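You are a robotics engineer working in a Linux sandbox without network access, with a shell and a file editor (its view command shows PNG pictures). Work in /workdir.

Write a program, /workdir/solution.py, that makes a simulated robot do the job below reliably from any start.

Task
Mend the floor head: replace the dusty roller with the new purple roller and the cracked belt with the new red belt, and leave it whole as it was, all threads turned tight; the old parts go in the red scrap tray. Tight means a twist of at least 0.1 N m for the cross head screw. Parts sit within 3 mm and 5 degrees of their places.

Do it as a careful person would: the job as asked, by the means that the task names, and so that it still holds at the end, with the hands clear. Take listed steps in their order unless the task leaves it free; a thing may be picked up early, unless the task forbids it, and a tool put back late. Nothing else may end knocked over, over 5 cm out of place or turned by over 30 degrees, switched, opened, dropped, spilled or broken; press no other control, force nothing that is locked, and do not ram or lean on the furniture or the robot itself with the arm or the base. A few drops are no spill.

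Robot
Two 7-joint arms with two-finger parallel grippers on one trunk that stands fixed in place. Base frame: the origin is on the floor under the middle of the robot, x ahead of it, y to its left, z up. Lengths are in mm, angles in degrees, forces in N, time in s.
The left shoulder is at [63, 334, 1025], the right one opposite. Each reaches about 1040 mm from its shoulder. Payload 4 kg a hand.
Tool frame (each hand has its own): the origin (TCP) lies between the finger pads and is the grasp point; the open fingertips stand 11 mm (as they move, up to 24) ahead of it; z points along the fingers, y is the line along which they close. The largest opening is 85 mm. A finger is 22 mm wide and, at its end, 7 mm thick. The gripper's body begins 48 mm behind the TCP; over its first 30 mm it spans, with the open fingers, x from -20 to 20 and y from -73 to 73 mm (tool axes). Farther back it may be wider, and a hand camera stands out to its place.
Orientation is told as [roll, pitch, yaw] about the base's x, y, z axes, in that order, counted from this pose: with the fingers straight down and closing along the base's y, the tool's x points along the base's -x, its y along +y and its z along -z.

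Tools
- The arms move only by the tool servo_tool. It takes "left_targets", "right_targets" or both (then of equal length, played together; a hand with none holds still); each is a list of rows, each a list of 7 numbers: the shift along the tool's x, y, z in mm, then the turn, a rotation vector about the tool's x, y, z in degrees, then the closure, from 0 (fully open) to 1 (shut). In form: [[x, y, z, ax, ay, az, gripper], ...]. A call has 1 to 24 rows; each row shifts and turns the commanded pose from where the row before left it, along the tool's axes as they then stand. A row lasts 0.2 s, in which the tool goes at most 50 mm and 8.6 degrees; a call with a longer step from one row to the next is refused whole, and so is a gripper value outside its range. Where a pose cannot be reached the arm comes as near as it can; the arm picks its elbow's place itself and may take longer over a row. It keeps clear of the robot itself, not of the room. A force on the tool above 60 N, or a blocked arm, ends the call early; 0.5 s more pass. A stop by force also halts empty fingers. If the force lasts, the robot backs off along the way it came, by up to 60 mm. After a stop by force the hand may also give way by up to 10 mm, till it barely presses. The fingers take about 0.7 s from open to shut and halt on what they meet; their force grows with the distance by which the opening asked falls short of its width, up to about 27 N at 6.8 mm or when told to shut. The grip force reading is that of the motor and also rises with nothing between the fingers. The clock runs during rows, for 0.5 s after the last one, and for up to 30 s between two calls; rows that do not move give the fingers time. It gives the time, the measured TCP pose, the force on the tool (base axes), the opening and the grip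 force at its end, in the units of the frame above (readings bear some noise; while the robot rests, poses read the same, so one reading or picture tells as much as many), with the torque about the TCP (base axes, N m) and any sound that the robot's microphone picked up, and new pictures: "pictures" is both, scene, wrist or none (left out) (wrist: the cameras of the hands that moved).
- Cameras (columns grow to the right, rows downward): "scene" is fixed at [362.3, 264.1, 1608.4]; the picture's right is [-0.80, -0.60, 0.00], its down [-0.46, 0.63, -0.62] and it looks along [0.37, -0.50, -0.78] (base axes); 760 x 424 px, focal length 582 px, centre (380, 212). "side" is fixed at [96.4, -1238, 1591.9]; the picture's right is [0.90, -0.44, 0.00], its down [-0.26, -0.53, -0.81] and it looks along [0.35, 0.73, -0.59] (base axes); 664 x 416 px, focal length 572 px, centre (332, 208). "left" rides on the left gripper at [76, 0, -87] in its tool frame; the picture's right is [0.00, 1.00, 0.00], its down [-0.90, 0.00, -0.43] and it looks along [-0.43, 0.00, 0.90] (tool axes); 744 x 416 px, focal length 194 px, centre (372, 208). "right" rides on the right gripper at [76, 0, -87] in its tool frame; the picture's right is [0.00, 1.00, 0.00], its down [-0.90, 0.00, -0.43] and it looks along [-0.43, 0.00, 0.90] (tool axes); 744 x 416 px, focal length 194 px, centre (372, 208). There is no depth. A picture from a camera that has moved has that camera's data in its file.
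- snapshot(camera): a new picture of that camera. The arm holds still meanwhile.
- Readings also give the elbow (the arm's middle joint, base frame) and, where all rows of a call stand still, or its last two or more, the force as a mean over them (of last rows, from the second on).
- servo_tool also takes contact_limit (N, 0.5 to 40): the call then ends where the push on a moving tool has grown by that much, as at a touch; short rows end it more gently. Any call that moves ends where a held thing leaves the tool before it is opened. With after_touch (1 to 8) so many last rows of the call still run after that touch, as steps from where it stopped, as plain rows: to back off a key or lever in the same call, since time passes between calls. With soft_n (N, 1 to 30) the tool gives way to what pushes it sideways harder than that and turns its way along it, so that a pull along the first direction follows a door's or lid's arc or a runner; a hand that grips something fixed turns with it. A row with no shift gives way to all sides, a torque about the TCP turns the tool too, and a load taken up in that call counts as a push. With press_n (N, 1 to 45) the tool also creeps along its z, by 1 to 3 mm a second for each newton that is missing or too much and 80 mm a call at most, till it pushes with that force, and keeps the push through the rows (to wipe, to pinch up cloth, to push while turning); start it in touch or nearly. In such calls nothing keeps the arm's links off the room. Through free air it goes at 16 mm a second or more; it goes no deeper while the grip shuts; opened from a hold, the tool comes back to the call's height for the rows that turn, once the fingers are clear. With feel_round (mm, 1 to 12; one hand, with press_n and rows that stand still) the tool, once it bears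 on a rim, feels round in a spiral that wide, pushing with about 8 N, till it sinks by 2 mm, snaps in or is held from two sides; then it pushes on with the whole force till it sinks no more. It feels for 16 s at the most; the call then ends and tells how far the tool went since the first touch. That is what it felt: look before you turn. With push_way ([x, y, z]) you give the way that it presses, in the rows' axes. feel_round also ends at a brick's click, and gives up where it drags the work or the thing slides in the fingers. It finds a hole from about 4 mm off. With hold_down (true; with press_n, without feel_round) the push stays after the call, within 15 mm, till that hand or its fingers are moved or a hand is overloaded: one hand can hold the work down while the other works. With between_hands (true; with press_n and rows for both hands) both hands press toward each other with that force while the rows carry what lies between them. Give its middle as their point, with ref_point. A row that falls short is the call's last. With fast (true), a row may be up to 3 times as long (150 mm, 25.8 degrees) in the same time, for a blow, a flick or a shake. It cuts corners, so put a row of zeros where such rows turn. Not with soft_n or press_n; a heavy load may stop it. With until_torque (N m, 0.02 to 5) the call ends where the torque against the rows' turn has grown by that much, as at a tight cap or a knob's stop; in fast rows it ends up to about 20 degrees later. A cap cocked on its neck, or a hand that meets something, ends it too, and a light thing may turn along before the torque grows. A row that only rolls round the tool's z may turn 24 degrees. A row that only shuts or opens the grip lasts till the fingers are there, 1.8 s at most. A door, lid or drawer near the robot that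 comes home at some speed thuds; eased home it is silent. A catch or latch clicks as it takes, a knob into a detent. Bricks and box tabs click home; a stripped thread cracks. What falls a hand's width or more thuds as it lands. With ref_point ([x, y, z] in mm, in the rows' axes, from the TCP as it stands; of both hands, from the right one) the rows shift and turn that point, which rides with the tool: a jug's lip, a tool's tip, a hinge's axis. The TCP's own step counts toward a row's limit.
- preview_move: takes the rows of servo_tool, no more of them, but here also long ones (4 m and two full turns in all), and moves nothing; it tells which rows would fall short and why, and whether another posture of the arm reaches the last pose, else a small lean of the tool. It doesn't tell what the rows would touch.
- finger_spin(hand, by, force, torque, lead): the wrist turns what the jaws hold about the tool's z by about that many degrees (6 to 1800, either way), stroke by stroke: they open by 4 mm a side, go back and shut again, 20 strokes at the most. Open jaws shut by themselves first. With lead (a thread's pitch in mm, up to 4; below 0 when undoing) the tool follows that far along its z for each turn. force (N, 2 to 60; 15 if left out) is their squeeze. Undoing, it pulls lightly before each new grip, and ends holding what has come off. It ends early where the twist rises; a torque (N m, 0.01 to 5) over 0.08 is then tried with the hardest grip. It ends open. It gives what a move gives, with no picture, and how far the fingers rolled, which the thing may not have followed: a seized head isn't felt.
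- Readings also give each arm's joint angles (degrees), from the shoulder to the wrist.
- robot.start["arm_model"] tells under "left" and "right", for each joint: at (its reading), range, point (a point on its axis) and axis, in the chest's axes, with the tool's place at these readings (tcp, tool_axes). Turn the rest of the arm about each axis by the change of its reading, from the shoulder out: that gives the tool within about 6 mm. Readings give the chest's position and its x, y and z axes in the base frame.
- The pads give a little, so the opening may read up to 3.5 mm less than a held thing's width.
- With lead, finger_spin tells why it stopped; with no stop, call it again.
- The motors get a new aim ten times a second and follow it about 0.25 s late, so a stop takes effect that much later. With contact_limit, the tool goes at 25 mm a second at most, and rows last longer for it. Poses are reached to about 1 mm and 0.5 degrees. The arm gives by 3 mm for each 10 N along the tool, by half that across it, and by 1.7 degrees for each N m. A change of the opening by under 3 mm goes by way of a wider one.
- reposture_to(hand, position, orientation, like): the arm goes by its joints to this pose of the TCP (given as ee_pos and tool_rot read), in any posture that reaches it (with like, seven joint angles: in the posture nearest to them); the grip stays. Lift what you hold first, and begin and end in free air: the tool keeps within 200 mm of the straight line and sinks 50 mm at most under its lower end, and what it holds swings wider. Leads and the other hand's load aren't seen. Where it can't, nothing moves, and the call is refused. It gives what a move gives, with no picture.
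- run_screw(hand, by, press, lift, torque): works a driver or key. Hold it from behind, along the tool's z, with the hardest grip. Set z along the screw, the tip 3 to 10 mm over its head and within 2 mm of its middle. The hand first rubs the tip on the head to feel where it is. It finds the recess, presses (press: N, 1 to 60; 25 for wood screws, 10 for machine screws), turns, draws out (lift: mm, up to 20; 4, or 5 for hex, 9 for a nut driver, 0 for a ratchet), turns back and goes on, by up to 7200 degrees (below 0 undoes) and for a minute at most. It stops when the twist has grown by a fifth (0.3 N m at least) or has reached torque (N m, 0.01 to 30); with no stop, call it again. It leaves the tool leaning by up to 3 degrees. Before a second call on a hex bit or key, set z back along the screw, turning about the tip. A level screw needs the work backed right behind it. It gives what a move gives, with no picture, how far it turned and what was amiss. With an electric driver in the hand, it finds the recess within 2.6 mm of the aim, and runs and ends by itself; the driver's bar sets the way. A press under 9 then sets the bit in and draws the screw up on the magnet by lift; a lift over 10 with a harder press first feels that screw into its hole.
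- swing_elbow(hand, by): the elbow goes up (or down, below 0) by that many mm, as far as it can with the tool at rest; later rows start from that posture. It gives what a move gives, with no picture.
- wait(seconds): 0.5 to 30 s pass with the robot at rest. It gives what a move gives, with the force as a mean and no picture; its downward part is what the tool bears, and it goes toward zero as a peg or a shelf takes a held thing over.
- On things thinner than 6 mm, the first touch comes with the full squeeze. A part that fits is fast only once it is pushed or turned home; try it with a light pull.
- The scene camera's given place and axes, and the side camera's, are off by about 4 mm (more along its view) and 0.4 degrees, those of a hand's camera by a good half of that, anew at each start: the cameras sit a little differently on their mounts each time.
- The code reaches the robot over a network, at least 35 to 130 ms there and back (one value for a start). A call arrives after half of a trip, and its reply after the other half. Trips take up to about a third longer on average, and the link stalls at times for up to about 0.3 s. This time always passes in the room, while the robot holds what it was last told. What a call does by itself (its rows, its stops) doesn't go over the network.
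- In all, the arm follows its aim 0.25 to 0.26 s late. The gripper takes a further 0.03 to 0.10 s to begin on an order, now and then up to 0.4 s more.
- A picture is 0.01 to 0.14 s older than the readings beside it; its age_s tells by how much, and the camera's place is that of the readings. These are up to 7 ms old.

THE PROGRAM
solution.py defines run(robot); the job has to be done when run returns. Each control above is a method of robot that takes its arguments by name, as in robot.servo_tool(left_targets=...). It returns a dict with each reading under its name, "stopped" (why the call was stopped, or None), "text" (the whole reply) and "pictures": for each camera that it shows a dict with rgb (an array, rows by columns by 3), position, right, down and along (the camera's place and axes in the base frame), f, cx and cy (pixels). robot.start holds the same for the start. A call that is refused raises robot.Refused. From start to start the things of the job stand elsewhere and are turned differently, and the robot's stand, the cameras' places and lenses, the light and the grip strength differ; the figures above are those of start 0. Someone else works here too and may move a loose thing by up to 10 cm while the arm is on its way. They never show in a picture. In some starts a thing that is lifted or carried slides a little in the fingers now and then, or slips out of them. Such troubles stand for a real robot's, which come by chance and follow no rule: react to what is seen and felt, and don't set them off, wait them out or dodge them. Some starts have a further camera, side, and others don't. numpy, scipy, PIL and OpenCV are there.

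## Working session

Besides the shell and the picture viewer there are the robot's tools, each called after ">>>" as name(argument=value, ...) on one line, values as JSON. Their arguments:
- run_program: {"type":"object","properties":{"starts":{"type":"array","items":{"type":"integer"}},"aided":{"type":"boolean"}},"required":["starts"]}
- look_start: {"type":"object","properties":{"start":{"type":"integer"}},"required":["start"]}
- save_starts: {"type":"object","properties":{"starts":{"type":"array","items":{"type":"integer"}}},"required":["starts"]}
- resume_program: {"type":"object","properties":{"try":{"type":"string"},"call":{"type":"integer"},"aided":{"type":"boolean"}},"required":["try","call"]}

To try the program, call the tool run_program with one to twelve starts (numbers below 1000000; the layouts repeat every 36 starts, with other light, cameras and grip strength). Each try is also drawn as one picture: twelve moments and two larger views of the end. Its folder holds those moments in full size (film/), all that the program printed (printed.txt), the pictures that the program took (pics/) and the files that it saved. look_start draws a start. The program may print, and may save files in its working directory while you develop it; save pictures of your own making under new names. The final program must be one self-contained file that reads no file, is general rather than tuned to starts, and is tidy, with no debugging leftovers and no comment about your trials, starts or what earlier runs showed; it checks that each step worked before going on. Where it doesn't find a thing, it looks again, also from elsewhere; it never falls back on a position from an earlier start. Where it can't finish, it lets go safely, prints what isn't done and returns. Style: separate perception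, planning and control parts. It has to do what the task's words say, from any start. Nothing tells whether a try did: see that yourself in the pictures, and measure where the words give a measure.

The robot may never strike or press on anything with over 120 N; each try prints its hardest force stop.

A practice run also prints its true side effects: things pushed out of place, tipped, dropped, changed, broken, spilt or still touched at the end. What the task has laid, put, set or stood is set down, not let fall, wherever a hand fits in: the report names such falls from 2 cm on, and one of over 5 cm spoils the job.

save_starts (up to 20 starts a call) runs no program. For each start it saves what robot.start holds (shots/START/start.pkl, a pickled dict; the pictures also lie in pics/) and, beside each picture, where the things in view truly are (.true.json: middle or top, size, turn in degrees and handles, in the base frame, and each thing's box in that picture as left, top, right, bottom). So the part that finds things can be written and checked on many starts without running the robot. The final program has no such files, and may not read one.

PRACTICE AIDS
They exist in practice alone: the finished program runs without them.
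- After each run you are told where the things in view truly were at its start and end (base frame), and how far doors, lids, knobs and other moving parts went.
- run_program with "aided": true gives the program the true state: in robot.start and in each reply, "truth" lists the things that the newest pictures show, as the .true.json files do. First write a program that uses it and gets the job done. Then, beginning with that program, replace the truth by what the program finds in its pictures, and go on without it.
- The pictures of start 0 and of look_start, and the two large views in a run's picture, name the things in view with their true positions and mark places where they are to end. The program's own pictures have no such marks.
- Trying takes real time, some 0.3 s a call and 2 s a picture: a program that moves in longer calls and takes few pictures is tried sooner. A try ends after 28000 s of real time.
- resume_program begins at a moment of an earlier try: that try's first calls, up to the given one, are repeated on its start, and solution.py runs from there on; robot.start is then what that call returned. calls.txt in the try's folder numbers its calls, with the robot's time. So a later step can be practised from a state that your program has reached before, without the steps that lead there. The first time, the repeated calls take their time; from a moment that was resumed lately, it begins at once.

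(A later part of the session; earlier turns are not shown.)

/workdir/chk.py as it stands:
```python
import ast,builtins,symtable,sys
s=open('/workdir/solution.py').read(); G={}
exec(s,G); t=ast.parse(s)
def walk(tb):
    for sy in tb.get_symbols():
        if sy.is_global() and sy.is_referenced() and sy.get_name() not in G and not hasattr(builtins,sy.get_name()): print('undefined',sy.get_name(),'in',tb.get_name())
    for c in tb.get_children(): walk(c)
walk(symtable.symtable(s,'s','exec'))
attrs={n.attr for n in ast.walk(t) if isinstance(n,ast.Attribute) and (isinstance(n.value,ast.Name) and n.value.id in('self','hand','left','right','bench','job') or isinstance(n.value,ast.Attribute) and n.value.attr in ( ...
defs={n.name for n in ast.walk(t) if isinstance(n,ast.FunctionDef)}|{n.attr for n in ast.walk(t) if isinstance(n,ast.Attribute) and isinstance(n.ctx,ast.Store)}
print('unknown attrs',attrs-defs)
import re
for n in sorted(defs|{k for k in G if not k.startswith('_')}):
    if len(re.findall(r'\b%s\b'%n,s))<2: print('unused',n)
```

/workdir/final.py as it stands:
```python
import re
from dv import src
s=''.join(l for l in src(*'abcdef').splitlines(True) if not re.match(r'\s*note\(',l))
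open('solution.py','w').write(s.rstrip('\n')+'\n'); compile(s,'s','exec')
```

>>> resume_program(try="077_start85", call=114)

```text
start 85: the program ran to its end; ended at 429 s after 80 calls; force stops 0; side effects: none; picture: runs/081_start85/film.png
truly, at the start (base frame, mm): purple roller middle [552.0, -298.0, 743.0], turned -90.0 degrees; red belt middle [753.0, -462.0, 733.0], turned 52.0 degrees; yellow belt cover middle [685.0, -196.0, 767.0], turned -90.0 degrees; grey sole plate middle [685.0, -313.0, 786.0], turned -90.0 degrees; dusty roller middle [647.0, -303.0, 760.0], turned -90.0 degrees; scrap top [658.0, -620.0, 724.0], turned -90.0 degrees; address label middle [713.0, 200.0, 795.0], turned -90.0 degrees; electric cross screwdriver middle [829.0, -510.0, 879.0], turned -90.0 degrees; red scrap tray middle [658.0, -620.0, 732.0], turned -90.0 degrees; leaflet middle [923.0, -142.0, 868.0], turned -93.0 degrees
truly, at the end (base frame, mm): purple roller middle [552.0, -298.0, 743.0], turned -90.0 degrees; red belt middle [634.0, -108.0, 733.0], turned -90.0 degrees; yellow belt cover middle [685.0, -196.0, 767.0], turned -90.0 degrees; grey sole plate middle [685.0, -313.0, 786.0], turned -90.0 degrees; dusty roller middle [647.0, -303.0, 760.0], turned -90.0 degrees; scrap top [658.0, -620.0, 724.0], turned -90.0 degrees; blue mailer right front ear middle [476.0, 411.0, 721.0], turned to -0.0 degrees (shut 90.0, open 0.0); blue mailer right outer wall middle [560.0, 400.0, 721.0], turned to -0.0 degrees (shut 90.0, open 0.0); blue mailer right wall top middle [560.0, 365.0, 721.0], turned to 0.0 degrees (shut 90.0, open 0.0); blue mailer front wall middle [475.0, 530.0, 721.0], turned to 0.0 degrees (shut 90.0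, open 0.0); blue mailer right inner wall middle [560.0, 331.0, 721.0], turned to 0.0 degrees (shut 90.0, open 0.0); electric cross screwdriver middle [830.0, -508.0, 879.0], turned -90.0 degrees; blue mailer middle [560.0, 530.0, 721.0], turned -90.0 degrees; red scrap tray middle [658.0, -620.0, 732.0], turned -90.0 degrees; blue mailer right back ear middle [644.0, 411.0, 721.0], turned to 0.0 degrees (shut 90.0, open 0.0); way bar (green end pushed in: it drives in; red: o middle [834.0, -509.0, 828.0], slid to -5.0 (shut -5.0, open 5.0)
truly, parts that move: way bar (green end pushed in: it drives in; red: o slides from -5 (shut) to 5 (open) mm: -5 at the start, -5 to -5 on the way, -5 at the end; electric cross screwdriver shaft turns from 0 (shut) to 360 (open) degrees: 11880.6 at the start, 11880.6 to 11937.2 on the way, 11937.2 at the end; blue mailer right front ear turns from 90 (shut) to 0 (open) degrees: -0 at the start, -0 to -0 on the way, -0 at the end; blue mailer right outer wall turns from 90 (shut) to 0 (open) degrees: -0 at the start, -0 to -0 on the way, -0 at the end; blue mailer right wall top turns from 90 (shut) to 0 (open) degrees: 0 at the start, 0 to 0 on the way, 0 at the end; blue mailer front wall turns from 90 (shut) to 0 (open) degrees: 0 at the start, 0 to 0 on the way, 0 at the end; blue mailer right inner wall turns from 90 (shut) to 0 (open) degrees: 0 at the start, 0 to 0 on the way, 0 at the end; blue mailer right back ear turns from 90 (shut) to 0 (open) degrees: 0 at the start, 0 to 0 on the way, 0 at the end
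ok 0
```

>>> resume_program(try="078_start104", call=434)

```text
start 104: the program ran to its end; ended at 1021 s after 77 calls; force stops 0; side effects: none; picture: runs/082_start104/film.png
truly, at the start (base frame, mm): purple roller middle [552.0, -248.0, 743.0], turned -90.0 degrees; red belt middle [584.0, -435.0, 741.0], turned -90.0 degrees; yellow belt cover middle [685.0, -146.0, 767.0], turned -90.0 degrees; grey sole plate middle [685.0, -263.0, 786.0], turned -90.0 degrees; cross head screw middle [693.0, -188.0, 781.0], turned -90.0 degrees; cross head screw middle [741.0, -205.0, 781.0], turned -90.0 degrees; dusty roller middle [647.0, -253.0, 760.0], turned -90.0 degrees; scrap top [658.0, -570.0, 724.0], turned -90.0 degrees; electric cross screwdriver middle [829.0, -460.0, 879.0], turned -90.0 degrees; red scrap tray middle [658.0, -570.0, 732.0], turned -90.0 degrees; yellow bristle strip middle [610.0, -725.0, 785.0], turned -90.0 degrees; electric cross screwdriver shaft middle [828.0, -460.0, 775.0], turned to 0.0 degrees (shut 0.0, open 360.0); green bristle strip middle [660.0, -725.0, 785.0], turned -90.0 degrees; green bristle strip middle [710.0, -725.0, 785.0], turned -90.0 degrees; yellow bristle strip middle [760.0, -725.0, 785.0], turned -90.0 degrees
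truly, at the end (base frame, mm): purple roller middle [647.0, -254.0, 760.0], turned -90.0 degrees; red belt middle [676.0, -149.0, 760.0], turned -90.0 degrees; yellow belt cover middle [685.0, -146.0, 767.0], turned -90.0 degrees; grey sole plate middle [685.0, -264.0, 786.0], turned -90.0 degrees; cross head screw middle [693.0, -188.0, 781.0], turned 174.0 degrees; cross head screw middle [741.0, -205.0, 781.0], turned 46.0 degrees; dusty roller middle [657.0, -590.0, 742.0], turned -179.0 degrees; cracked belt middle [658.0, -544.0, 737.0], turned -89.0 degrees; scrap top [658.0, -569.0, 724.0], turned -90.0 degrees; blue mailer right front ear middle [477.0, 461.0, 721.0], turned to -0.0 degrees (shut 90.0, open 0.0); blue mailer right wall top middle [560.0, 415.0, 721.0], turned to 0.0 degrees (shut 90.0, open 0.0); blue mailer right inner wall middle [560.0, 381.0, 721.0], turned to 0.0 degrees (shut 90.0, open 0.0); blue mailer right outer wall middle [560.0, 450.0, 721.0], turned to -0.0 degrees (shut 90.0, open 0.0); electric cross screwdriver middle [830.0, -458.0, 879.0], turned -90.0 degrees; red scrap tray middle [658.0, -569.0, 732.0], turned -90.0 degrees; yellow bristle strip middle [610.0, -725.0, 785.0], turned -90.0 degrees
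truly, parts that move: electric cross screwdriver shaft turns from 0 (shut) to 360 (open) degrees: 0 at the start, 0 to 10428.3 on the way, 3219 at the end; blue mailer right front ear turns from 90 (shut) to 0 (open) degrees: -0 at the start, -0 to -0 on the way, -0 at the end; blue mailer right wall top turns from 90 (shut) to 0 (open) degrees: 0 at the start, 0 to 0 on the way, 0 at the end; blue mailer right inner wall turns from 90 (shut) to 0 (open) degrees: 0 at the start, 0 to 0 on the way, 0 at the end; blue mailer right outer wall turns from 90 (shut) to 0 (open) degrees: -0 at the start, -0 to -0 on the way, -0 at the end; blue mailer front wall turns from 90 (shut) to 0 (open) degrees: 0 at the start, 0 to 0 on the way, 0 at the end; way bar (green end pushed in: it drives in; red: o slides from -5 (shut) to 5 (open) mm: 5 at the start, 5 to 5 on the way, 5 at the end
ok 0
```

```bash
cd /workdir && for r in 081_start85 082_start104; do echo == $r; grep -A1 "^rim" runs/$r/log.txt | grep -v "^--" | cut -c1-150| head -30; grep "^sink" runs/$r/log.txt | tr '\n' ' '; done
```

```text
== 081_start85
rim 57.173030648858344
122 r 6 pp 822,-508.1,912.1   -1,-57.1,0.5 F -0.6,1.5,-2.9 M 0.01,0.03,-0.06 w 41.9  J -41,56,-40,86,-32,-11,-111
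rim 58.51217232045008
142 r 6 pp 822.3,-508.5,918.6   -0.5,-56.6,0.1 F -1.6,0.6,-0.1 M -0.1,0.85,-0.07 w 41.9  J -41,54,-39,86,-37,-9,-108
rim 58.50946521349283
189 r 6 pp 821.5,-508.3,922.4   -1.1,-58.5,0.4 F 0.8,-0.6,-2.6 M 0.02,-0.01,0 w 42.0  J -44,57,-46,87,-38,-14,-102
sink [50.  45.8 25.7  7.4  2.2] sink [50.  46.9  1.3] sink [50.  48.2  7.5  1.8] sink [50.  46.5  2.1] sink [50.  47.   0.5] sink [50.  45.8  0.1] sink [50.  45.4 14.2  0.9] sink [50.  47.   9.4  2. ] == 082_start104
rim 53.22482667800625
451 r 6 pp 822.5,-458.7,929   -0.5,-54.6,0.5 F -0.5,-0.9,3.2 M -0.03,0.01,-0.02 w 42.0  J -34,50,-35,87,-50,-9,-102
rim 53.22482667800625
452 r 6 ppf 822.5,-459,876   -1.4,-53.1,1.6 F 0.7,0.2,-0.5 M 0.01,-0.02,0.03 w 42.0 the right tool went since the first touch: [0.0, -0.4, -53.0] / ro
rim 53.29503032595471
470 r 6 pp 822.7,-460,931.5   -0.8,-53.9,0.8 F -1,0.1,2.2 M 0,0.01,-0.02 w 42.0  J -33,50,-34,86,-58,-8,-95
rim 53.29503032595471
471 r 6 ppf 821.6,-459.5,878.8   -0.7,-52.6,0.4 F 0.1,0.1,-1.7 M 0,-0.05,0.02 w 42.0 the right tool went since the first touch: [-0.9, 0.5, -52.7] / r
sink [50.  45.  -0.5] sink [50.   0.2] sink [50.  46.2 -0.3] sink [50.   0.6] sink [50.  45.4  0.8] sink [50.  46.  36.  -0.6] sink [50.  46.2  0. ] sink [50.  45.9 -0.2] 
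```

```bash
cd /workdir && cp -r src /tmp/src_083 && python final.py && python chk.py | grep -v "in top"; awk 'length>120' solution.py; wc -l solution.py; grep -n "note(\|_tru\|truth\|open(\|print(" solution.py | grep -v "bench.note\|self.note"
```

```text
unknown attrs set()
1949 solution.py
684:    def note(self, kind, pose):
803:        def footprint(solid):
807:        taken = cKDTree(np.concatenate([footprint(solid) for solid in solids])[:, :2])
813:            points = spots[:, None] + footprint(moved(kind.solids, pose)[0])
1946:            print(f"Stopped because {trouble}. Not done: {'; '.join(name for name, _ in steps_left)}.")
1949:    print("The floor head is mended.")
```

>>> run_program(starts=[200,201,202,203,204,205,206,207,208,209,210,211])

```text
start 200: the program ran to its end; ended at 1109 s after 586 calls; force stops 0; side effects: none; picture: runs/083_start200/film.png
truly, at the start (base frame, mm): purple roller middle [604.0, -30.0, 738.0], turned -28.0 degrees; red belt middle [539.0, -486.0, 724.0], turned 148.0 degrees; yellow belt cover middle [685.0, -146.0, 767.0], turned -90.0 degrees; grey sole plate middle [685.0, -263.0, 786.0], turned -90.0 degrees; cross head screw middle [693.0, -188.0, 781.0], turned -90.0 degrees; cross head screw middle [693.0, -354.0, 781.0], turned -90.0 degrees; cross head screw middle [741.0, -205.0, 781.0], turned -90.0 degrees; cross head screw middle [741.0, -340.0, 781.0], turned -90.0 degrees; dusty roller middle [647.0, -253.0, 760.0], turned -90.0 degrees; scrap top [658.0, -570.0, 724.0], turned -90.0 degrees; electric cross screwdriver middle [829.0, -460.0, 879.0], turned -90.0 degrees; red scrap tray middle [658.0, -570.0, 732.0], turned -90.0 degrees; electric cross screwdriver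 shaft middle [828.0, -460.0, 775.0], turned to 0.0 degrees (shut 0.0, open 360.0); yellow bristle strip middle [610.0, -725.0, 785.0], turned -90.0 degrees; green bristle strip middle [660.0, -725.0, 785.0], turned -90.0 degrees
truly, at the end (base frame, mm): purple roller middle [647.0, -253.0, 760.0], turned -90.0 degrees; red belt middle [676.0, -149.0, 760.0], turned -90.0 degrees; yellow belt cover middle [685.0, -146.0, 767.0], turned -90.0 degrees; grey sole plate middle [821.0, -299.0, 778.0], turned -89.0 degrees; cross head screw middle [835.0, -198.0, 726.0], turned -158.0 degrees; dusty roller middle [656.0, -593.0, 742.0], turned 180.0 degrees; cracked belt middle [657.0, -543.0, 737.0], turned -90.0 degrees; scrap top [658.0, -570.0, 724.0], turned -90.0 degrees; blue mailer right front ear middle [476.0, 461.0, 721.0], turned to -0.0 degrees (shut 90.0, open 0.0); blue mailer right wall top middle [560.0, 415.0, 721.0], turned to 0.0 degrees (shut 90.0, open 0.0); blue mailer right inner wall middle [560.0, 381.0, 721.0], turned to 0.0 degrees (shut 90.0, open 0.0); blue mailer right outer wall middle [560.0, 450.0, 721.0], turned to -0.0 degrees (shut 90.0, open 0.0); electric cross screwdriver middle [829.0, -459.0, 879.0], turned -90.0 degrees; red scrap tray middle [658.0, -570.0, 732.0], turned -90.0 degrees; yellow bristle strip middle [610.0, -725.0, 785.0], turned -90.0 degrees; blue mailer front wall middle [475.0, 580.0, 721.0], turned to 0.0 degrees (shut 90.0, open 0.0)
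truly, parts that move: electric cross screwdriver shaft turns from 0 (shut) to 360 (open) degrees: 0 at the start, 0 to 11800.8 on the way, 11800.8 at the end; blue mailer right front ear turns from 90 (shut) to 0 (open) degrees: -0 at the start, -0 to -0 on the way, -0 at the end; blue mailer right wall top turns from 90 (shut) to 0 (open) degrees: 0 at the start, 0 to 0 on the way, 0 at the end; blue mailer right inner wall turns from 90 (shut) to 0 (open) degrees: 0 at the start, 0 to 0 on the way, 0 at the end; blue mailer right outer wall turns from 90 (shut) to 0 (open) degrees: -0 at the start, -0 to -0 on the way, -0 at the end; way bar (green end pushed in: it drives in; red: o slides from -5 (shut) to 5 (open) mm: -5 at the start, -5 to -5 on the way, -5 at the end; blue mailer front wall turns from 90 (shut) to 0 (open) degrees: 0 at the start, 0 to 0 on the way, 0 at the end
Stopped because the sole plate is out of reach. Not done: put the sole plate back; tighten the screws; put the screwdriver back; take the hands clear.

start 201: the program ran to its end; ended at 948 s after 483 calls; force stops 0; side effects: none; picture: runs/083_start201/film.png
truly, at the start (base frame, mm): purple roller middle [552.0, -248.0, 743.0], turned -90.0 degrees; red belt middle [617.0, -486.0, 733.0], turned 106.0 degrees; yellow belt cover middle [685.0, -146.0, 767.0], turned -90.0 degrees; grey sole plate middle [685.0, -263.0, 786.0], turned -90.0 degrees; cross head screw middle [693.0, -188.0, 781.0], turned -90.0 degrees; cross head screw middle [741.0, -205.0, 781.0], turned -90.0 degrees; dusty roller middle [647.0, -253.0, 760.0], turned -90.0 degrees; scrap top [658.0, -570.0, 724.0], turned -90.0 degrees; electric cross screwdriver middle [829.0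, -460.0, 879.0], turned -90.0 degrees; way bar (green end pushed in: it drives in; red: o middle [834.0, -460.0, 828.0], slid to -5.0 (shut -5.0, open 5.0); red scrap tray middle [658.0, -570.0, 732.0], turned -90.0 degrees; yellow bristle strip middle [610.0, -725.0, 785.0], turned -90.0 degrees
truly, at the end (base frame, mm): purple roller middle [647.0, -254.0, 760.0], turned -90.0 degrees; red belt middle [676.0, -149.0, 760.0], turned -90.0 degrees; yellow belt cover middle [685.0, -146.0, 767.0], turned -90.0 degrees; grey sole plate middle [685.0, -263.0, 786.0], turned -90.0 degrees; cross head screw middle [693.0, -188.0, 781.0], turned 56.0 degrees; cross head screw middle [741.0, -205.0, 781.0], turned -126.0 degrees; dusty roller middle [659.0, -592.0, 742.0], turned -179.0 degrees; cracked belt middle [659.0, -544.0, 737.0], turned -89.0 degrees; scrap top [658.0, -570.0, 724.0], turned -90.0 degrees; blue mailer right front ear middle [477.0, 461.0, 721.0], turned to -0.0 degrees (shut 90.0, open 0.0); blue mailer right wall top middle [560.0, 415.0, 721.0], turned to 0.0 degrees (shut 90.0, open 0.0); blue mailer right inner wall middle [560.0, 381.0, 721.0], turned to 0.0 degrees (shut 90.0, open 0.0); blue mailer right outer wall middle [560.0, 450.0, 721.0], turned to -0.0 degrees (shut 90.0, open 0.0); electric cross screwdriver middle [831.0, -461.0, 879.0], turned -90.0 degrees; red scrap tray middle [658.0, -570.0, 732.0], turned -90.0 degrees; yellow bristle strip middle [610.0, -725.0, 785.0], turned -90.0 degrees
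truly, parts that move: way bar (green end pushed in: it drives in; red: o slides from -5 (shut) to 5 (open) mm: -5 at the start, -5 to 5 on the way, 5 at the end; blue mailer right front ear turns from 90 (shut) to 0 (open) degrees: -0 at the start, -0 to -0 on the way, -0 at the end; blue mailer right wall top turns from 90 (shut) to 0 (open) degrees: 0 at the start, 0 to 0 on the way, 0 at the end; blue mailer right inner wall turns from 90 (shut) to 0 (open) degrees: 0 at the start, 0 to 0 on the way, 0 at the end; blue mailer right outer wall turns from 90 (shut) to 0 (open) degrees: -0 at the start, -0 to -0 on the way, -0 at the end; blue mailer front wall turns from 90 (shut) to 0 (open) degrees: 0 at the start, 0 to 0 on the way, 0 at the end; blue mailer right back ear turns from 90 (shut) to 0 (open) degrees: 0 at the start, 0 to 0 on the way, 0 at the end; electric cross screwdriver shaft turns from 0 (shut) to 360 (open) degrees: 0 at the start, 0 to 11995.5 on the way, 5003.9 at the end
The floor head is mended.

start 202: the program ran to its end; ended at 922 s after 467 calls; force stops 0; side effects: none; picture: runs/083_start202/film.png
truly, at the start (base frame, mm): purple roller middle [552.0, -248.0, 743.0], turned -90.0 degrees; red belt middle [567.0, -397.0, 733.0], turned -68.0 degrees; yellow belt cover middle [685.0, -146.0, 767.0], turned -90.0 degrees; grey sole plate middle [685.0, -263.0, 786.0], turned -90.0 degrees; dusty roller middle [647.0, -253.0, 760.0], turned -90.0 degrees; scrap top [658.0, -570.0, 724.0], turned -90.0 degrees; address label middle [713.0, 250.0, 795.0], turned -90.0 degrees; electric cross screwdriver middle [829.0, -460.0, 879.0], turned -90.0 degrees; red scrap tray middle [658.0, -570.0, 732.0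], turned -90.0 degrees; label feeder middle [761.0, 250.0, 757.0], turned -90.0 degrees; yellow bristle strip middle [610.0, -725.0, 785.0], turned -90.0 degrees
truly, at the end (base frame, mm): purple roller middle [647.0, -253.0, 760.0], turned -90.0 degrees; red belt middle [677.0, -149.0, 760.0], turned -89.0 degrees; yellow belt cover middle [685.0, -146.0, 767.0], turned -90.0 degrees; grey sole plate middle [685.0, -263.0, 786.0], turned -90.0 degrees; cross head screw middle [693.0, -188.0, 781.0], turned 81.0 degrees; dusty roller middle [660.0, -585.0, 742.0], turned -179.0 degrees; cracked belt middle [659.0, -542.0, 737.0], turned -90.0 degrees; scrap top [658.0, -569.0, 724.0], turned -90.0 degrees; blue mailer right front ear middle [476.0, 461.0, 721.0], turned to -0.0 degrees (shut 90.0, open 0.0); blue mailer right wall top middle [560.0, 415.0, 721.0], turned to 0.0 degrees (shut 90.0, open 0.0); blue mailer right inner wall middle [560.0, 381.0, 721.0], turned to 0.0 degrees (shut 90.0, open 0.0); blue mailer right outer wall middle [560.0, 450.0, 721.0], turned to -0.0 degrees (shut 90.0, open 0.0); electric cross screwdriver middle [830.0, -460.0, 879.0], turned -91.0 degrees; red scrap tray middle [658.0, -569.0, 732.0], turned -90.0 degrees; yellow bristle strip middle [610.0, -725.0, 785.0], turned -90.0 degrees; blue mailer front wall middle [475.0, 580.0, 721.0], turned to 0.0 degrees (shut 90.0, open 0.0)
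truly, parts that move: blue mailer right front ear turns from 90 (shut) to 0 (open) degrees: -0 at the start, -0 to -0 on the way, -0 at the end; blue mailer right wall top turns from 90 (shut) to 0 (open) degrees: 0 at the start, 0 to 0 on the way, 0 at the end; blue mailer right inner wall turns from 90 (shut) to 0 (open) degrees: 0 at the start, 0 to 0 on the way, 0 at the end; blue mailer right outer wall turns from 90 (shut) to 0 (open) degrees: -0 at the start, -0 to -0 on the way, -0 at the end; blue mailer front wall turns from 90 (shut) to 0 (open) degrees: 0 at the start, 0 to 0 on the way, 0 at the end; blue mailer right back ear turns from 90 (shut) to 0 (open) degrees: 0 at the start, 0 to 0 on the way, 0 at the end; blue mailer back wall turns from 90 (shut) to 0 (open) degrees: -0 at the start, -0 to -0 on the way, -0 at the end; way bar (green end pushed in: it drives in; red: o slides from -5 (shut) to 5 (open) mm: -5 at the start, -5 to 5 on the way, 5 at the end
The floor head is mended.

start 203: the program ran to its end; ended at 887 s after 457 calls; force stops 0; side effects: none; picture: runs/083_start203/film.png
truly, at the start (base frame, mm): purple roller middle [552.0, -248.0, 743.0], turned -90.0 degrees; red belt middle [583.0, -388.0, 724.0], turned -51.0 degrees; yellow belt cover middle [685.0, -146.0, 767.0], turned -90.0 degrees; grey sole plate middle [685.0, -263.0, 786.0], turned -90.0 degrees; dusty roller middle [647.0, -253.0, 760.0], turned -90.0 degrees; scrap top [658.0, -570.0, 724.0], turned -90.0 degrees; yellow bristle strip middle [610.0, -725.0, 785.0], turned -90.0 degrees; address label middle [713.0, 250.0, 795.0], turned -90.0 degrees; green bristle strip middle [660.0, -725.0, 785.0], turned -90.0 degrees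; red scrap tray middle [658.0, -570.0, 732.0], turned -90.0 degrees; electric cross screwdriver middle [829.0, -460.0, 879.0], turned -90.0 degrees; green bristle strip middle [710.0, -725.0, 785.0], turned -90.0 degrees; label feeder middle [761.0, 250.0, 757.0], turned -90.0 degrees
truly, at the end (base frame, mm): purple roller middle [647.0, -253.0, 760.0], turned -90.0 degrees; red belt middle [676.0, -148.0, 760.0], turned -90.0 degrees; yellow belt cover middle [685.0, -146.0, 767.0], turned -90.0 degrees; grey sole plate middle [685.0, -263.0, 786.0], turned -90.0 degrees; cross head screw middle [693.0, -188.0, 781.0], turned -31.0 degrees; dusty roller middle [657.0, -590.0, 743.0], turned 180.0 degrees; cracked belt middle [658.0, -545.0, 737.0], turned -90.0 degrees; scrap top [658.0, -570.0, 724.0], turned -90.0 degrees; blue mailer right front ear middle [476.0, 461.0, 721.0], turned to -0.0 degrees (shut 90.0, open 0.0); blue mailer right inner wall middle [560.0, 381.0, 721.0], turned to 0.0 degrees (shut 90.0, open 0.0); blue mailer right wall top middle [560.0, 415.0, 721.0], turned to 0.0 degrees (shut 90.0, open 0.0); blue mailer right outer wall middle [560.0, 450.0, 721.0], turned to -0.0 degrees (shut 90.0, open 0.0); electric cross screwdriver middle [827.0, -461.0, 879.0], turned -90.0 degrees; red scrap tray middle [658.0, -570.0, 732.0], turned -90.0 degrees; yellow bristle strip middle [610.0, -725.0, 785.0], turned -90.0 degrees; blue mailer front wall middle [475.0, 580.0, 721.0], turned to 0.0 degrees (shut 90.0, open 0.0)
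truly, parts that move: blue mailer right front ear turns from 90 (shut) to 0 (open) degrees: -0 at the start, -0 to -0 on the way, -0 at the end; blue mailer right wall top turns from 90 (shut) to 0 (open) degrees: 0 at the start, 0 to 0 on the way, 0 at the end; blue mailer right inner wall turns from 90 (shut) to 0 (open) degrees: 0 at the start, 0 to 0 on the way, 0 at the end; blue mailer right outer wall turns from 90 (shut) to 0 (open) degrees: -0 at the start, -0 to -0 on the way, -0 at the end; blue mailer front wall turns from 90 (shut) to 0 (open) degrees: 0 at the start, 0 to 0 on the way, 0 at the end; blue mailer right back ear turns from 90 (shut) to 0 (open) degrees: 0 at the start, 0 to 0 on the way, 0 at the end; way bar (green end pushed in: it drives in; red: o slides from -5 (shut) to 5 (open) mm: -5 at the start, -5 to 5 on the way, 5 at the end; electric cross screwdriver shaft turns from 0 (shut) to 360 (open) degrees: 0 at the start, 0 to 11372 on the way, 4378 at the end
The floor head is mended.

start 204: the program ran to its end; ended at 1007 s after 518 calls; force stops 0; side effects: none; picture: runs/083_start204/film.png
truly, at the start (base frame, mm): purple roller middle [552.0, -248.0, 743.0], turned -90.0 degrees; red belt middle [755.0, -430.0, 733.0], turned -10.0 degrees; yellow belt cover middle [685.0, -146.0, 767.0], turned -90.0 degrees; grey sole plate middle [685.0, -263.0, 786.0], turned -90.0 degrees; dusty roller middle [647.0, -253.0, 760.0], turned -90.0 degrees; scrap top [658.0, -570.0, 724.0], turned -90.0 degrees; red scrap tray middle [658.0, -570.0, 732.0], turned -90.0 degrees; address label middle [713.0, 250.0, 795.0], turned -90.0 degrees; yellow bristle strip middle [610.0, -725.0, 785.0], turned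 -90.0 degrees; electric cross screwdriver middle [829.0, -460.0, 879.0], turned -90.0 degrees; green bristle strip middle [660.0, -725.0, 785.0], turned -90.0 degrees; way bar (green end pushed in: it drives in; red: o middle [834.0, -460.0, 828.0], slid to -5.0 (shut -5.0, open 5.0); label feeder middle [761.0, 250.0, 757.0], turned -90.0 degrees; green bristle strip middle [710.0, -725.0, 785.0], turned -90.0 degrees; electric cross screwdriver shaft middle [828.0, -460.0, 775.0], turned to 0.0 degrees (shut 0.0, open 360.0); yellow bristle strip middle [760.0, -725.0, 785.0], turned -90.0 degrees
truly, at the end (base frame, mm): purple roller middle [647.0, -253.0, 760.0], turned -90.0 degrees; red belt middle [676.0, -149.0, 760.0], turned -89.0 degrees; yellow belt cover middle [686.0, -146.0, 767.0], turned -90.0 degrees; grey sole plate middle [685.0, -263.0, 786.0], turned -90.0 degrees; cross head screw middle [693.0, -188.0, 781.0], turned 48.0 degrees; dusty roller middle [657.0, -592.0, 743.0], turned 180.0 degrees; cracked belt middle [657.0, -550.0, 737.0], turned -90.0 degrees; scrap top [658.0, -576.0, 724.0], turned -90.0 degrees; blue mailer right front ear middle [476.0, 461.0, 721.0], turned to -0.0 degrees (shut 90.0, open 0.0); blue mailer right wall top middle [560.0, 415.0, 721.0], turned to 0.0 degrees (shut 90.0, open 0.0); blue mailer right inner wall middle [560.0, 381.0, 721.0], turned to 0.0 degrees (shut 90.0, open 0.0); blue mailer right outer wall middle [560.0, 450.0, 721.0], turned to -0.0 degrees (shut 90.0, open 0.0); electric cross screwdriver middle [830.0, -460.0, 879.0], turned -90.0 degrees; red scrap tray middle [658.0, -576.0, 732.0], turned -90.0 degrees; yellow bristle strip middle [610.0, -725.0, 785.0], turned -90.0 degrees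; blue mailer front wall middle [475.0, 580.0, 721.0], turned to 0.0 degrees (shut 90.0, open 0.0)
truly, parts that move: way bar (green end pushed in: it drives in; red: o slides from -5 (shut) to 5 (open) mm: -5 at the start, -5 to 5 on the way, 5 at the end; electric cross screwdriver shaft turns from 0 (shut) to 360 (open) degrees: 0 at the start, 0 to 13168.9 on the way, 5937.1 at the end; blue mailer right front ear turns from 90 (shut) to 0 (open) degrees: -0 at the start, -0 to -0 on the way, -0 at the end; blue mailer right wall top turns from 90 (shut) to 0 (open) degrees: 0 at the start, 0 to 0 on the way, 0 at the end; blue mailer right inner wall turns from 90 (shut) to 0 (open) degrees: 0 at the start, 0 to 0 on the way, 0 at the end; blue mailer right outer wall turns from 90 (shut) to 0 (open) degrees: -0 at the start, -0 to -0 on the way, -0 at the end; blue mailer front wall turns from 90 (shut) to 0 (open) degrees: 0 at the start, 0 to 0 on the way, 0 at the end; blue mailer right back ear turns from 90 (shut) to 0 (open) degrees: 0 at the start, 0 to 0 on the way, 0 at the end
The floor head is mended.

start 205: the program ran to its end; ended at 914 s after 481 calls; force stops 0; side effects: none; picture: runs/083_start205/film.png
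truly, at the start (base frame, mm): purple roller middle [552.0, -248.0, 743.0], turned -90.0 degrees; red belt middle [593.0, -332.0, 724.0], turned 73.0 degrees; yellow belt cover middle [685.0, -146.0, 767.0], turned -90.0 degrees; grey sole plate middle [685.0, -263.0, 786.0], turned -90.0 degrees; cross head screw middle [693.0, -188.0, 781.0], turned -90.0 degrees; cross head screw middle [741.0, -205.0, 781.0], turned -90.0 degrees; cross head screw middle [741.0, -340.0, 781.0], turned -90.0 degrees; dusty roller middle [647.0, -253.0, 760.0], turned -90.0 degrees; scrap top [658.0, -570.0, 724.0], turned -90.0 degrees; red scrap tray middle [658.0, -570.0, 732.0], turned -90.0 degrees; electric cross screwdriver middle [829.0, -460.0, 879.0], turned -90.0 degrees; yellow bristle strip middle [610.0, -725.0, 785.0], turned -90.0 degrees; electric cross screwdriver shaft middle [828.0, -460.0, 775.0], turned to 0.0 degrees (shut 0.0, open 360.0); green bristle strip middle [660.0, -725.0, 785.0], turned -90.0 degrees
truly, at the end (base frame, mm): purple roller middle [647.0, -254.0, 760.0], turned -90.0 degrees; red belt middle [676.0, -148.0, 760.0], turned -88.0 degrees; yellow belt cover middle [685.0, -146.0, 767.0], turned -90.0 degrees; grey sole plate middle [685.0, -264.0, 786.0], turned -90.0 degrees; cross head screw middle [693.0, -188.0, 781.0], turned -12.0 degrees; cross head screw middle [741.0, -205.0, 781.0], turned 103.0 degrees; cross head screw middle [741.0, -340.0, 781.0], turned -50.0 degrees; dusty roller middle [659.0, -582.0, 742.0], turned 0.0 degrees; cracked belt middle [659.0, -541.0, 737.0], turned -90.0 degrees; scrap top [658.0, -570.0, 724.0], turned -90.0 degrees; blue mailer right front ear middle [477.0, 461.0, 721.0],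 turned to -0.0 degrees (shut 90.0, open 0.0); blue mailer right wall top middle [560.0, 415.0, 721.0], turned to 0.0 degrees (shut 90.0, open 0.0); blue mailer right inner wall middle [560.0, 381.0, 721.0], turned to 0.0 degrees (shut 90.0, open 0.0); blue mailer right outer wall middle [560.0, 450.0, 721.0], turned to -0.0 degrees (shut 90.0, open 0.0); electric cross screwdriver middle [831.0, -459.0, 879.0], turned -90.0 degrees; blue mailer front wall middle [475.0, 580.0, 721.0], turned to 0.0 degrees (shut 90.0, open 0.0)
truly, parts that move: electric cross screwdriver shaft turns from 0 (shut) to 360 (open) degrees: 0 at the start, 0 to 11251.9 on the way, 4168.9 at the end; blue mailer right front ear turns from 90 (shut) to 0 (open) degrees: -0 at the start, -0 to -0 on the way, -0 at the end; blue mailer right wall top turns from 90 (shut) to 0 (open) degrees: 0 at the start, 0 to 0 on the way, 0 at the end; blue mailer right inner wall turns from 90 (shut) to 0 (open) degrees: 0 at the start, 0 to 0 on the way, 0 at the end; blue mailer right outer wall turns from 90 (shut) to 0 (open) degrees: -0 at the start, -0 to -0 on the way, -0 at the end; blue mailer front wall turns from 90 (shut) to 0 (open) degrees: 0 at the start, 0 to 0 on the way, 0 at the end; way bar (green end pushed in: it drives in; red: o slides from -5 (shut) to 5 (open) mm: -5 at the start, -5 to 5 on the way, 5 at the end; blue mailer right back ear turns from 90 (shut) to 0 (open) degrees: 0 at the start, 0 to 0 on the way, 0 at the end
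The floor head is mended.

start 206: the program ran to its end; ended at 859 s after 443 calls; force stops 0; side effects: none; picture: runs/083_start206/film.png
truly, at the start (base frame, mm): purple roller middle [552.0, -248.0, 743.0], turned -90.0 degrees; red belt middle [584.0, -435.0, 741.0], turned -90.0 degrees; yellow belt cover middle [685.0, -146.0, 767.0], turned -90.0 degrees; grey sole plate middle [685.0, -263.0, 786.0], turned -90.0 degrees; cross head screw middle [693.0, -188.0, 781.0], turned -90.0 degrees; cross head screw middle [741.0, -205.0, 781.0], turned -90.0 degrees; dusty roller middle [647.0, -253.0, 760.0], turned -90.0 degrees; scrap top [658.0, -570.0, 724.0], turned -90.0 degrees; electric cross screwdriver middle [829.0, -460.0, 879.0], turned -90.0 degrees; red scrap tray middle [658.0, -570.0, 732.0], turned -90.0 degrees; way bar (green end pushed in: it drives in; red: o middle [834.0, -460.0, 828.0], slid to -5.0 (shut -5.0, open 5.0)
truly, at the end (base frame, mm): purple roller middle [647.0, -253.0, 760.0], turned -90.0 degrees; red belt middle [676.0, -149.0, 760.0], turned -89.0 degrees; yellow belt cover middle [685.0, -146.0, 767.0], turned -90.0 degrees; grey sole plate middle [685.0, -263.0, 786.0], turned -90.0 degrees; cross head screw middle [693.0, -188.0, 781.0], turned 53.0 degrees; cross head screw middle [741.0, -205.0, 781.0], turned 39.0 degrees; dusty roller middle [660.0, -586.0, 742.0], turned -179.0 degrees; cracked belt middle [659.0, -544.0, 737.0], turned -89.0 degrees; scrap top [659.0, -570.0, 724.0], turned -90.0 degrees; blue mailer right front ear middle [476.0, 461.0, 721.0], turned to -0.0 degrees (shut 90.0, open 0.0); blue mailer right wall top middle [560.0, 415.0, 721.0], turned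 to 0.0 degrees (shut 90.0, open 0.0); blue mailer right inner wall middle [560.0, 381.0, 721.0], turned to 0.0 degrees (shut 90.0, open 0.0); blue mailer right outer wall middle [560.0, 450.0, 721.0], turned to -0.0 degrees (shut 90.0, open 0.0); electric cross screwdriver middle [828.0, -457.0, 879.0], turned -90.0 degrees; red scrap tray middle [659.0, -570.0, 732.0], turned -90.0 degrees; yellow bristle strip middle [610.0, -725.0, 785.0], turned -90.0 degrees
truly, parts that move: way bar (green end pushed in: it drives in; red: o slides from -5 (shut) to 5 (open) mm: -5 at the start, -5 to 5 on the way, 5 at the end; blue mailer right front ear turns from 90 (shut) to 0 (open) degrees: -0 at the start, -0 to -0 on the way, -0 at the end; blue mailer right wall top turns from 90 (shut) to 0 (open) degrees: 0 at the start, 0 to 0 on the way, 0 at the end; blue mailer right inner wall turns from 90 (shut) to 0 (open) degrees: 0 at the start, 0 to 0 on the way, 0 at the end; blue mailer right outer wall turns from 90 (shut) to 0 (open) degrees: -0 at the start, -0 to -0 on the way, -0 at the end; blue mailer front wall turns from 90 (shut) to 0 (open) degrees: 0 at the start, 0 to 0 on the way, 0 at the end; blue mailer right back ear turns from 90 (shut) to 0 (open) degrees: 0 at the start, 0 to 0 on the way, 0 at the end; electric cross screwdriver shaft turns from 0 (shut) to 360 (open) degrees: 0 at the start, 0 to 11046.9 on the way, 3650.7 at the end
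The floor head is mended.

start 207: the program ran to its end; ended at 876 s after 448 calls; force stops 0; side effects: none; picture: runs/083_start207/film.png
truly, at the start (base frame, mm): purple roller middle [552.0, -248.0, 743.0], turned -90.0 degrees; red belt middle [771.0, -437.0, 733.0], turned -157.0 degrees; yellow belt cover middle [685.0, -146.0, 767.0], turned -90.0 degrees; grey sole plate middle [685.0, -263.0, 786.0], turned -90.0 degrees; dusty roller middle [647.0, -253.0, 760.0], turned -90.0 degrees; scrap top [658.0, -570.0, 724.0], turned -90.0 degrees; yellow bristle strip middle [610.0, -725.0, 785.0], turned -90.0 degrees; red scrap tray middle [658.0, -570.0, 732.0], turned -90.0 degrees; electric cross screwdriver middle [829.0, -460.0, 879.0], turned -90.0 degrees; green bristle strip middle [660.0, -725.0, 785.0], turned -90.0 degrees; green bristle strip middle [710.0, -725.0, 785.0], turned -90.0 degrees; yellow bristle strip middle [760.0, -725.0, 785.0], turned -90.0 degrees
truly, at the end (base frame, mm): purple roller middle [647.0, -253.0, 760.0], turned -90.0 degrees; red belt middle [676.0, -149.0, 760.0], turned -90.0 degrees; yellow belt cover middle [685.0, -146.0, 767.0], turned -90.0 degrees; grey sole plate middle [685.0, -263.0, 786.0], turned -90.0 degrees; cross head screw middle [693.0, -188.0, 781.0], turned -15.0 degrees; dusty roller middle [660.0, -592.0, 742.0], turned -180.0 degrees; cracked belt middle [659.0, -544.0, 737.0], turned -90.0 degrees; scrap top [659.0, -570.0, 724.0], turned -90.0 degrees; blue mailer right front ear middle [476.0, 461.0, 721.0], turned to -0.0 degrees (shut 90.0, open 0.0); blue mailer right wall top middle [560.0, 415.0, 721.0], turned to 0.0 degrees (shut 90.0, open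 0.0); blue mailer right inner wall middle [560.0, 381.0, 721.0], turned to 0.0 degrees (shut 90.0, open 0.0); blue mailer right outer wall middle [560.0, 450.0, 721.0], turned to -0.0 degrees (shut 90.0, open 0.0); electric cross screwdriver middle [830.0, -457.0, 879.0], turned -90.0 degrees; red scrap tray middle [659.0, -570.0, 732.0], turned -90.0 degrees; yellow bristle strip middle [610.0, -725.0, 785.0], turned -90.0 degrees; blue mailer front wall middle [475.0, 580.0, 721.0], turned to 0.0 degrees (shut 90.0, open 0.0)
truly, parts that move: blue mailer right front ear turns from 90 (shut) to 0 (open) degrees: -0 at the start, -0 to -0 on the way, -0 at the end; blue mailer right wall top turns from 90 (shut) to 0 (open) degrees: 0 at the start, 0 to 0 on the way, 0 at the end; blue mailer right inner wall turns from 90 (shut) to 0 (open) degrees: 0 at the start, 0 to 0 on the way, 0 at the end; blue mailer right outer wall turns from 90 (shut) to 0 (open) degrees: -0 at the start, -0 to -0 on the way, -0 at the end; blue mailer front wall turns from 90 (shut) to 0 (open) degrees: 0 at the start, 0 to 0 on the way, 0 at the end; way bar (green end pushed in: it drives in; red: o slides from -5 (shut) to 5 (open) mm: -5 at the start, -5 to 5 on the way, 5 at the end; electric cross screwdriver shaft turns from 0 (shut) to 360 (open) degrees: 0 at the start, 0 to 12107.5 on the way, 4934.4 at the end; blue mailer right back ear turns from 90 (shut) to 0 (open) degrees: 0 at the start, 0 to 0 on the way, 0 at the end
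The floor head is mended.

start 208: the program ran to its end; ended at 1194 s after 635 calls; force stops 0; side effects: none; picture: runs/083_start208/film.png
truly, at the start (base frame, mm): purple roller middle [552.0, -298.0, 743.0], turned -90.0 degrees; red belt middle [584.0, -485.0, 741.0], turned -90.0 degrees; yellow belt cover middle [685.0, -196.0, 767.0], turned -90.0 degrees; grey sole plate middle [685.0, -313.0, 786.0], turned -90.0 degrees; cross head screw middle [693.0, -238.0, 781.0], turned -90.0 degrees; cross head screw middle [741.0, -255.0, 781.0], turned -90.0 degrees; dusty roller middle [647.0, -303.0, 760.0], turned -90.0 degrees; scrap top [658.0, -620.0, 724.0], turned -90.0 degrees; electric cross screwdriver middle [829.0, -510.0, 879.0], turned -90.0 degrees; red scrap tray middle [658.0, -620.0, 732.0], turned -90.0 degrees; yellow bristle strip middle [610.0, -775.0, 785.0], turned -90.0 degrees; green bristle strip middle [660.0, -775.0, 785.0], turned -90.0 degrees; electric cross screwdriver shaft middle [828.0, -510.0, 775.0], turned to 0.0 degrees (shut 0.0, open 360.0); green bristle strip middle [710.0, -775.0, 785.0], turned -90.0 degrees; yellow bristle strip middle [760.0, -775.0, 785.0], turned -90.0 degrees
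truly, at the end (base frame, mm): purple roller middle [647.0, -303.0, 760.0], turned -90.0 degrees; red belt middle [676.0, -199.0, 760.0], turned -89.0 degrees; yellow belt cover middle [685.0, -196.0, 767.0], turned -90.0 degrees; grey sole plate middle [685.0, -313.0, 786.0], turned -90.0 degrees; cross head screw middle [693.0, -238.0, 781.0], turned 73.0 degrees; cross head screw middle [741.0, -255.0, 781.0], turned -72.0 degrees; dusty roller middle [660.0, -633.0, 742.0], turned -179.0 degrees; cracked belt middle [662.0, -593.0, 737.0], turned -89.0 degrees; scrap top [658.0, -620.0, 724.0], turned -90.0 degrees; blue mailer right front ear middle [477.0, 411.0, 721.0], turned to -0.0 degrees (shut 90.0, open 0.0); blue mailer right outer wall middle [560.0, 400.0, 721.0], turned to -0.0 degrees (shut 90.0, open 0.0); blue mailer front wall middle [475.0, 530.0, 721.0], turned to 0.0 degrees (shut 90.0, open 0.0); blue mailer right wall top middle [560.0, 365.0, 721.0], turned to 0.0 degrees (shut 90.0, open 0.0); blue mailer right inner wall middle [560.0, 331.0, 721.0], turned to 0.0 degrees (shut 90.0, open 0.0); electric cross screwdriver middle [829.0, -510.0, 879.0], turned -90.0 degrees; blue mailer middle [560.0, 530.0, 721.0], turned -90.0 degrees
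truly, parts that move: electric cross screwdriver shaft turns from 0 (shut) to 360 (open) degrees: 0 at the start, 0 to 13537.2 on the way, 6497.3 at the end; blue mailer right front ear turns from 90 (shut) to 0 (open) degrees: -0 at the start, -0 to -0 on the way, -0 at the end; blue mailer right outer wall turns from 90 (shut) to 0 (open) degrees: -0 at the start, -0 to -0 on the way, -0 at the end; blue mailer right wall top turns from 90 (shut) to 0 (open) degrees: 0 at the start, 0 to 0 on the way, 0 at the end; blue mailer front wall turns from 90 (shut) to 0 (open) degrees: 0 at the start, 0 to 0 on the way, 0 at the end; blue mailer right inner wall turns from 90 (shut) to 0 (open) degrees: 0 at the start, 0 to 0 on the way, 0 at the end; way bar (green end pushed in: it drives in; red: o slides from -5 (shut) to 5 (open) mm: -5 at the start, -5 to 5 on the way, 5 at the end
The floor head is mended.

start 209: the program ran to its end; ended at 817 s after 424 calls; force stops 0; side effects: none; picture: runs/083_start209/film.png
truly, at the start (base frame, mm): purple roller middle [552.0, -248.0, 743.0], turned -90.0 degrees; red belt middle [584.0, -435.0, 741.0], turned -90.0 degrees; yellow belt cover middle [685.0, -146.0, 767.0], turned -90.0 degrees; grey sole plate middle [685.0, -263.0, 786.0], turned -90.0 degrees; dusty roller middle [647.0, -253.0, 760.0], turned -90.0 degrees; scrap top [658.0, -570.0, 724.0], turned -90.0 degrees; electric cross screwdriver middle [829.0, -460.0, 879.0], turned -90.0 degrees; red scrap tray middle [658.0, -570.0, 732.0], turned -90.0 degrees; address label middle [713.0, 250.0, 795.0], turned -90.0 degrees; way bar (green end pushed in: it drives in; red: o middle [834.0, -460.0, 828.0], slid to -5.0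 (shut -5.0, open 5.0); yellow bristle strip middle [610.0, -725.0, 785.0], turned -90.0 degrees; electric cross screwdriver shaft middle [828.0, -460.0, 775.0], turned to 0.0 degrees (shut 0.0, open 360.0); leaflet middle [896.0, -139.0, 868.0], turned -87.0 degrees
truly, at the end (base frame, mm): purple roller middle [647.0, -253.0, 760.0], turned -90.0 degrees; red belt middle [676.0, -148.0, 760.0], turned -89.0 degrees; yellow belt cover middle [685.0, -146.0, 767.0], turned -90.0 degrees; grey sole plate middle [686.0, -263.0, 786.0], turned -90.0 degrees; cross head screw middle [693.0, -188.0, 781.0], turned -125.0 degrees; dusty roller middle [661.0, -593.0, 742.0], turned -179.0 degrees; cracked belt middle [661.0, -543.0, 737.0], turned -89.0 degrees; scrap top [658.0, -569.0, 724.0], turned -90.0 degrees; blue mailer right front ear middle [476.0, 461.0, 721.0], turned to -0.0 degrees (shut 90.0, open 0.0); blue mailer right wall top middle [560.0, 415.0, 721.0], turned to 0.0 degrees (shut 90.0, open 0.0); blue mailer right inner wall middle [560.0, 381.0, 721.0], turned to 0.0 degrees (shut 90.0, open 0.0); blue mailer right outer wall middle [560.0, 450.0, 721.0], turned to -0.0 degrees (shut 90.0, open 0.0); electric cross screwdriver middle [830.0, -460.0, 879.0], turned -90.0 degrees; red scrap tray middle [658.0, -569.0, 732.0], turned -90.0 degrees; blue mailer front wall middle [475.0, 580.0, 721.0], turned to 0.0 degrees (shut 90.0, open 0.0); yellow bristle strip middle [610.0, -725.0, 785.0], turned -90.0 degrees
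truly, parts that move: way bar (green end pushed in: it drives in; red: o slides from -5 (shut) to 5 (open) mm: -5 at the start, -5 to 5 on the way, 5 at the end; electric cross screwdriver shaft turns from 0 (shut) to 360 (open) degrees: 0 at the start, 0 to 11461.6 on the way, 4405.1 at the end; blue mailer right front ear turns from 90 (shut) to 0 (open) degrees: -0 at the start, -0 to -0 on the way, -0 at the end; blue mailer right wall top turns from 90 (shut) to 0 (open) degrees: 0 at the start, 0 to 0 on the way, 0 at the end; blue mailer right inner wall turns from 90 (shut) to 0 (open) degrees: 0 at the start, 0 to 0 on the way, 0 at the end; blue mailer right outer wall turns from 90 (shut) to 0 (open) degrees: -0 at the start, -0 to -0 on the way, -0 at the end; blue mailer front wall turns from 90 (shut) to 0 (open) degrees: 0 at the start, 0 to 0 on the way, 0 at the end; blue mailer right back ear turns from 90 (shut) to 0 (open) degrees: 0 at the start, 0 to 0 on the way, 0 at the end
The floor head is mended.

start 210: the program ran to its end; ended at 786 s after 425 calls; force stops 0; side effects: none; picture: runs/083_start210/film.png
truly, at the start (base frame, mm): purple roller middle [552.0, -298.0, 743.0], turned -90.0 degrees; red belt middle [584.0, -485.0, 741.0], turned -90.0 degrees; yellow belt cover middle [685.0, -196.0, 767.0], turned -90.0 degrees; grey sole plate middle [685.0, -313.0, 786.0], turned -90.0 degrees; cross head screw middle [693.0, -238.0, 781.0], turned -90.0 degrees; dusty roller middle [647.0, -303.0, 760.0], turned -90.0 degrees; scrap top [658.0, -620.0, 724.0], turned -90.0 degrees; electric cross screwdriver middle [829.0, -510.0, 879.0], turned -90.0 degrees
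truly, at the end (base frame, mm): purple roller middle [647.0, -304.0, 760.0], turned -90.0 degrees; red belt middle [676.0, -199.0, 760.0], turned -90.0 degrees; yellow belt cover middle [685.0, -196.0, 767.0], turned -90.0 degrees; grey sole plate middle [685.0, -313.0, 786.0], turned -90.0 degrees; cross head screw middle [693.0, -238.0, 781.0], turned -157.0 degrees; dusty roller middle [656.0, -644.0, 742.0], turned -180.0 degrees; cracked belt middle [655.0, -599.0, 737.0], turned -90.0 degrees; scrap top [658.0, -620.0, 724.0], turned -90.0 degrees; blue mailer right front ear middle [477.0, 411.0, 721.0], turned to -0.0 degrees (shut 90.0, open 0.0); blue mailer right outer wall middle [560.0, 400.0, 721.0], turned to -0.0 degrees (shut 90.0, open 0.0); blue mailer right wall top middle [560.0, 365.0, 721.0], turned to 0.0 degrees (shut 90.0, open 0.0); blue mailer front wall middle [475.0, 530.0, 721.0], turned to 0.0 degrees (shut 90.0, open 0.0); blue mailer right inner wall middle [560.0, 331.0, 721.0], turned to 0.0 degrees (shut 90.0, open 0.0); electric cross screwdriver middle [830.0, -511.0, 879.0], turned -90.0 degrees; blue mailer middle [560.0, 530.0, 721.0], turned -90.0 degrees; red scrap tray middle [658.0, -620.0, 732.0], turned -90.0 degrees
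truly, parts that move: blue mailer right front ear turns from 90 (shut) to 0 (open) degrees: -0 at the start, -0 to -0 on the way, -0 at the end; blue mailer right outer wall turns from 90 (shut) to 0 (open) degrees: -0 at the start, -0 to -0 on the way, -0 at the end; blue mailer right wall top turns from 90 (shut) to 0 (open) degrees: 0 at the start, 0 to 0 on the way, 0 at the end; blue mailer front wall turns from 90 (shut) to 0 (open) degrees: 0 at the start, 0 to 0 on the way, 0 at the end; blue mailer right inner wall turns from 90 (shut) to 0 (open) degrees: 0 at the start, 0 to 0 on the way, 0 at the end; blue mailer right back ear turns from 90 (shut) to 0 (open) degrees: 0 at the start, 0 to 0 on the way, 0 at the end; blue mailer back wall turns from 90 (shut) to 0 (open) degrees: -0 at the start, -0 to -0 on the way, -0 at the end; blue mailer left front ear turns from 90 (shut) to 0 (open) degrees: -0 at the start, -0 to -0 on the way, -0 at the end
The floor head is mended.

start 211: the program ran to its end; ended at 883 s after 501 calls; force stops 0; side effects: none; picture: runs/083_start211/film.png
truly, at the start (base frame, mm): purple roller middle [552.0, -248.0, 743.0], turned -90.0 degrees; red belt middle [584.0, -435.0, 741.0], turned -90.0 degrees; yellow belt cover middle [685.0, -146.0, 767.0], turned -90.0 degrees; grey sole plate middle [685.0, -263.0, 786.0], turned -90.0 degrees; cross head screw middle [693.0, -188.0, 781.0], turned -90.0 degrees; dusty roller middle [647.0, -253.0, 760.0], turned -90.0 degrees; scrap top [658.0, -570.0, 724.0], turned -90.0 degrees; yellow bristle strip middle [610.0, -725.0, 785.0], turned -90.0 degrees; red scrap tray middle [658.0, -570.0, 732.0], turned -90.0 degrees; green bristle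 strip middle [660.0, -725.0, 785.0], turned -90.0 degrees; electric cross screwdriver middle [829.0, -460.0, 879.0], turned -90.0 degrees; green bristle strip middle [710.0, -725.0, 785.0], turned -90.0 degrees; way bar (green end pushed in: it drives in; red: o middle [834.0, -460.0, 828.0], slid to -5.0 (shut -5.0, open 5.0)
truly, at the end (base frame, mm): purple roller middle [647.0, -253.0, 760.0], turned -90.0 degrees; red belt middle [676.0, -149.0, 760.0], turned -89.0 degrees; yellow belt cover middle [685.0, -146.0, 767.0], turned -90.0 degrees; grey sole plate middle [685.0, -263.0, 786.0], turned -90.0 degrees; cross head screw middle [693.0, -188.0, 781.0], turned 123.0 degrees; dusty roller middle [657.0, -585.0, 742.0], turned -179.0 degrees; cracked belt middle [660.0, -544.0, 737.0], turned -89.0 degrees; scrap top [658.0, -570.0, 724.0], turned -90.0 degrees; blue mailer right front ear middle [477.0, 461.0, 721.0], turned to -0.0 degrees (shut 90.0, open 0.0); blue mailer right inner wall middle [560.0, 381.0, 721.0], turned to 0.0 degrees (shut 90.0, open 0.0); blue mailer right wall top middle [560.0, 415.0, 721.0], turned to 0.0 degrees (shut 90.0, open 0.0); blue mailer right outer wall middle [560.0, 450.0, 721.0], turned to -0.0 degrees (shut 90.0, open 0.0); electric cross screwdriver middle [830.0, -461.0, 879.0], turned -90.0 degrees; red scrap tray middle [658.0, -570.0, 732.0], turned -90.0 degrees; yellow bristle strip middle [610.0, -725.0, 785.0], turned -90.0 degrees; blue mailer front wall middle [475.0, 580.0, 721.0], turned to 0.0 degrees (shut 90.0, open 0.0)
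truly, parts that move: way bar (green end pushed in: it drives in; red: o slides from -5 (shut) to 5 (open) mm: -5 at the start, -5 to 5 on the way, 5 at the end; blue mailer right front ear turns from 90 (shut) to 0 (open) degrees: -0 at the start, -0 to -0 on the way, -0 at the end; blue mailer right wall top turns from 90 (shut) to 0 (open) degrees: 0 at the start, 0 to 0 on the way, 0 at the end; blue mailer right inner wall turns from 90 (shut) to 0 (open) degrees: 0 at the start, 0 to 0 on the way, 0 at the end; blue mailer right outer wall turns from 90 (shut) to 0 (open) degrees: -0 at the start, -0 to -0 on the way, -0 at the end; blue mailer front wall turns from 90 (shut) to 0 (open) degrees: 0 at the start, 0 to 0 on the way, 0 at the end; blue mailer right back ear turns from 90 (shut) to 0 (open) degrees: 0 at the start, 0 to 0 on the way, 0 at the end; electric cross screwdriver shaft turns from 0 (shut) to 360 (open) degrees: 0 at the start, 0 to 11523.3 on the way, 1885.2 at the end
The floor head is mended.
```

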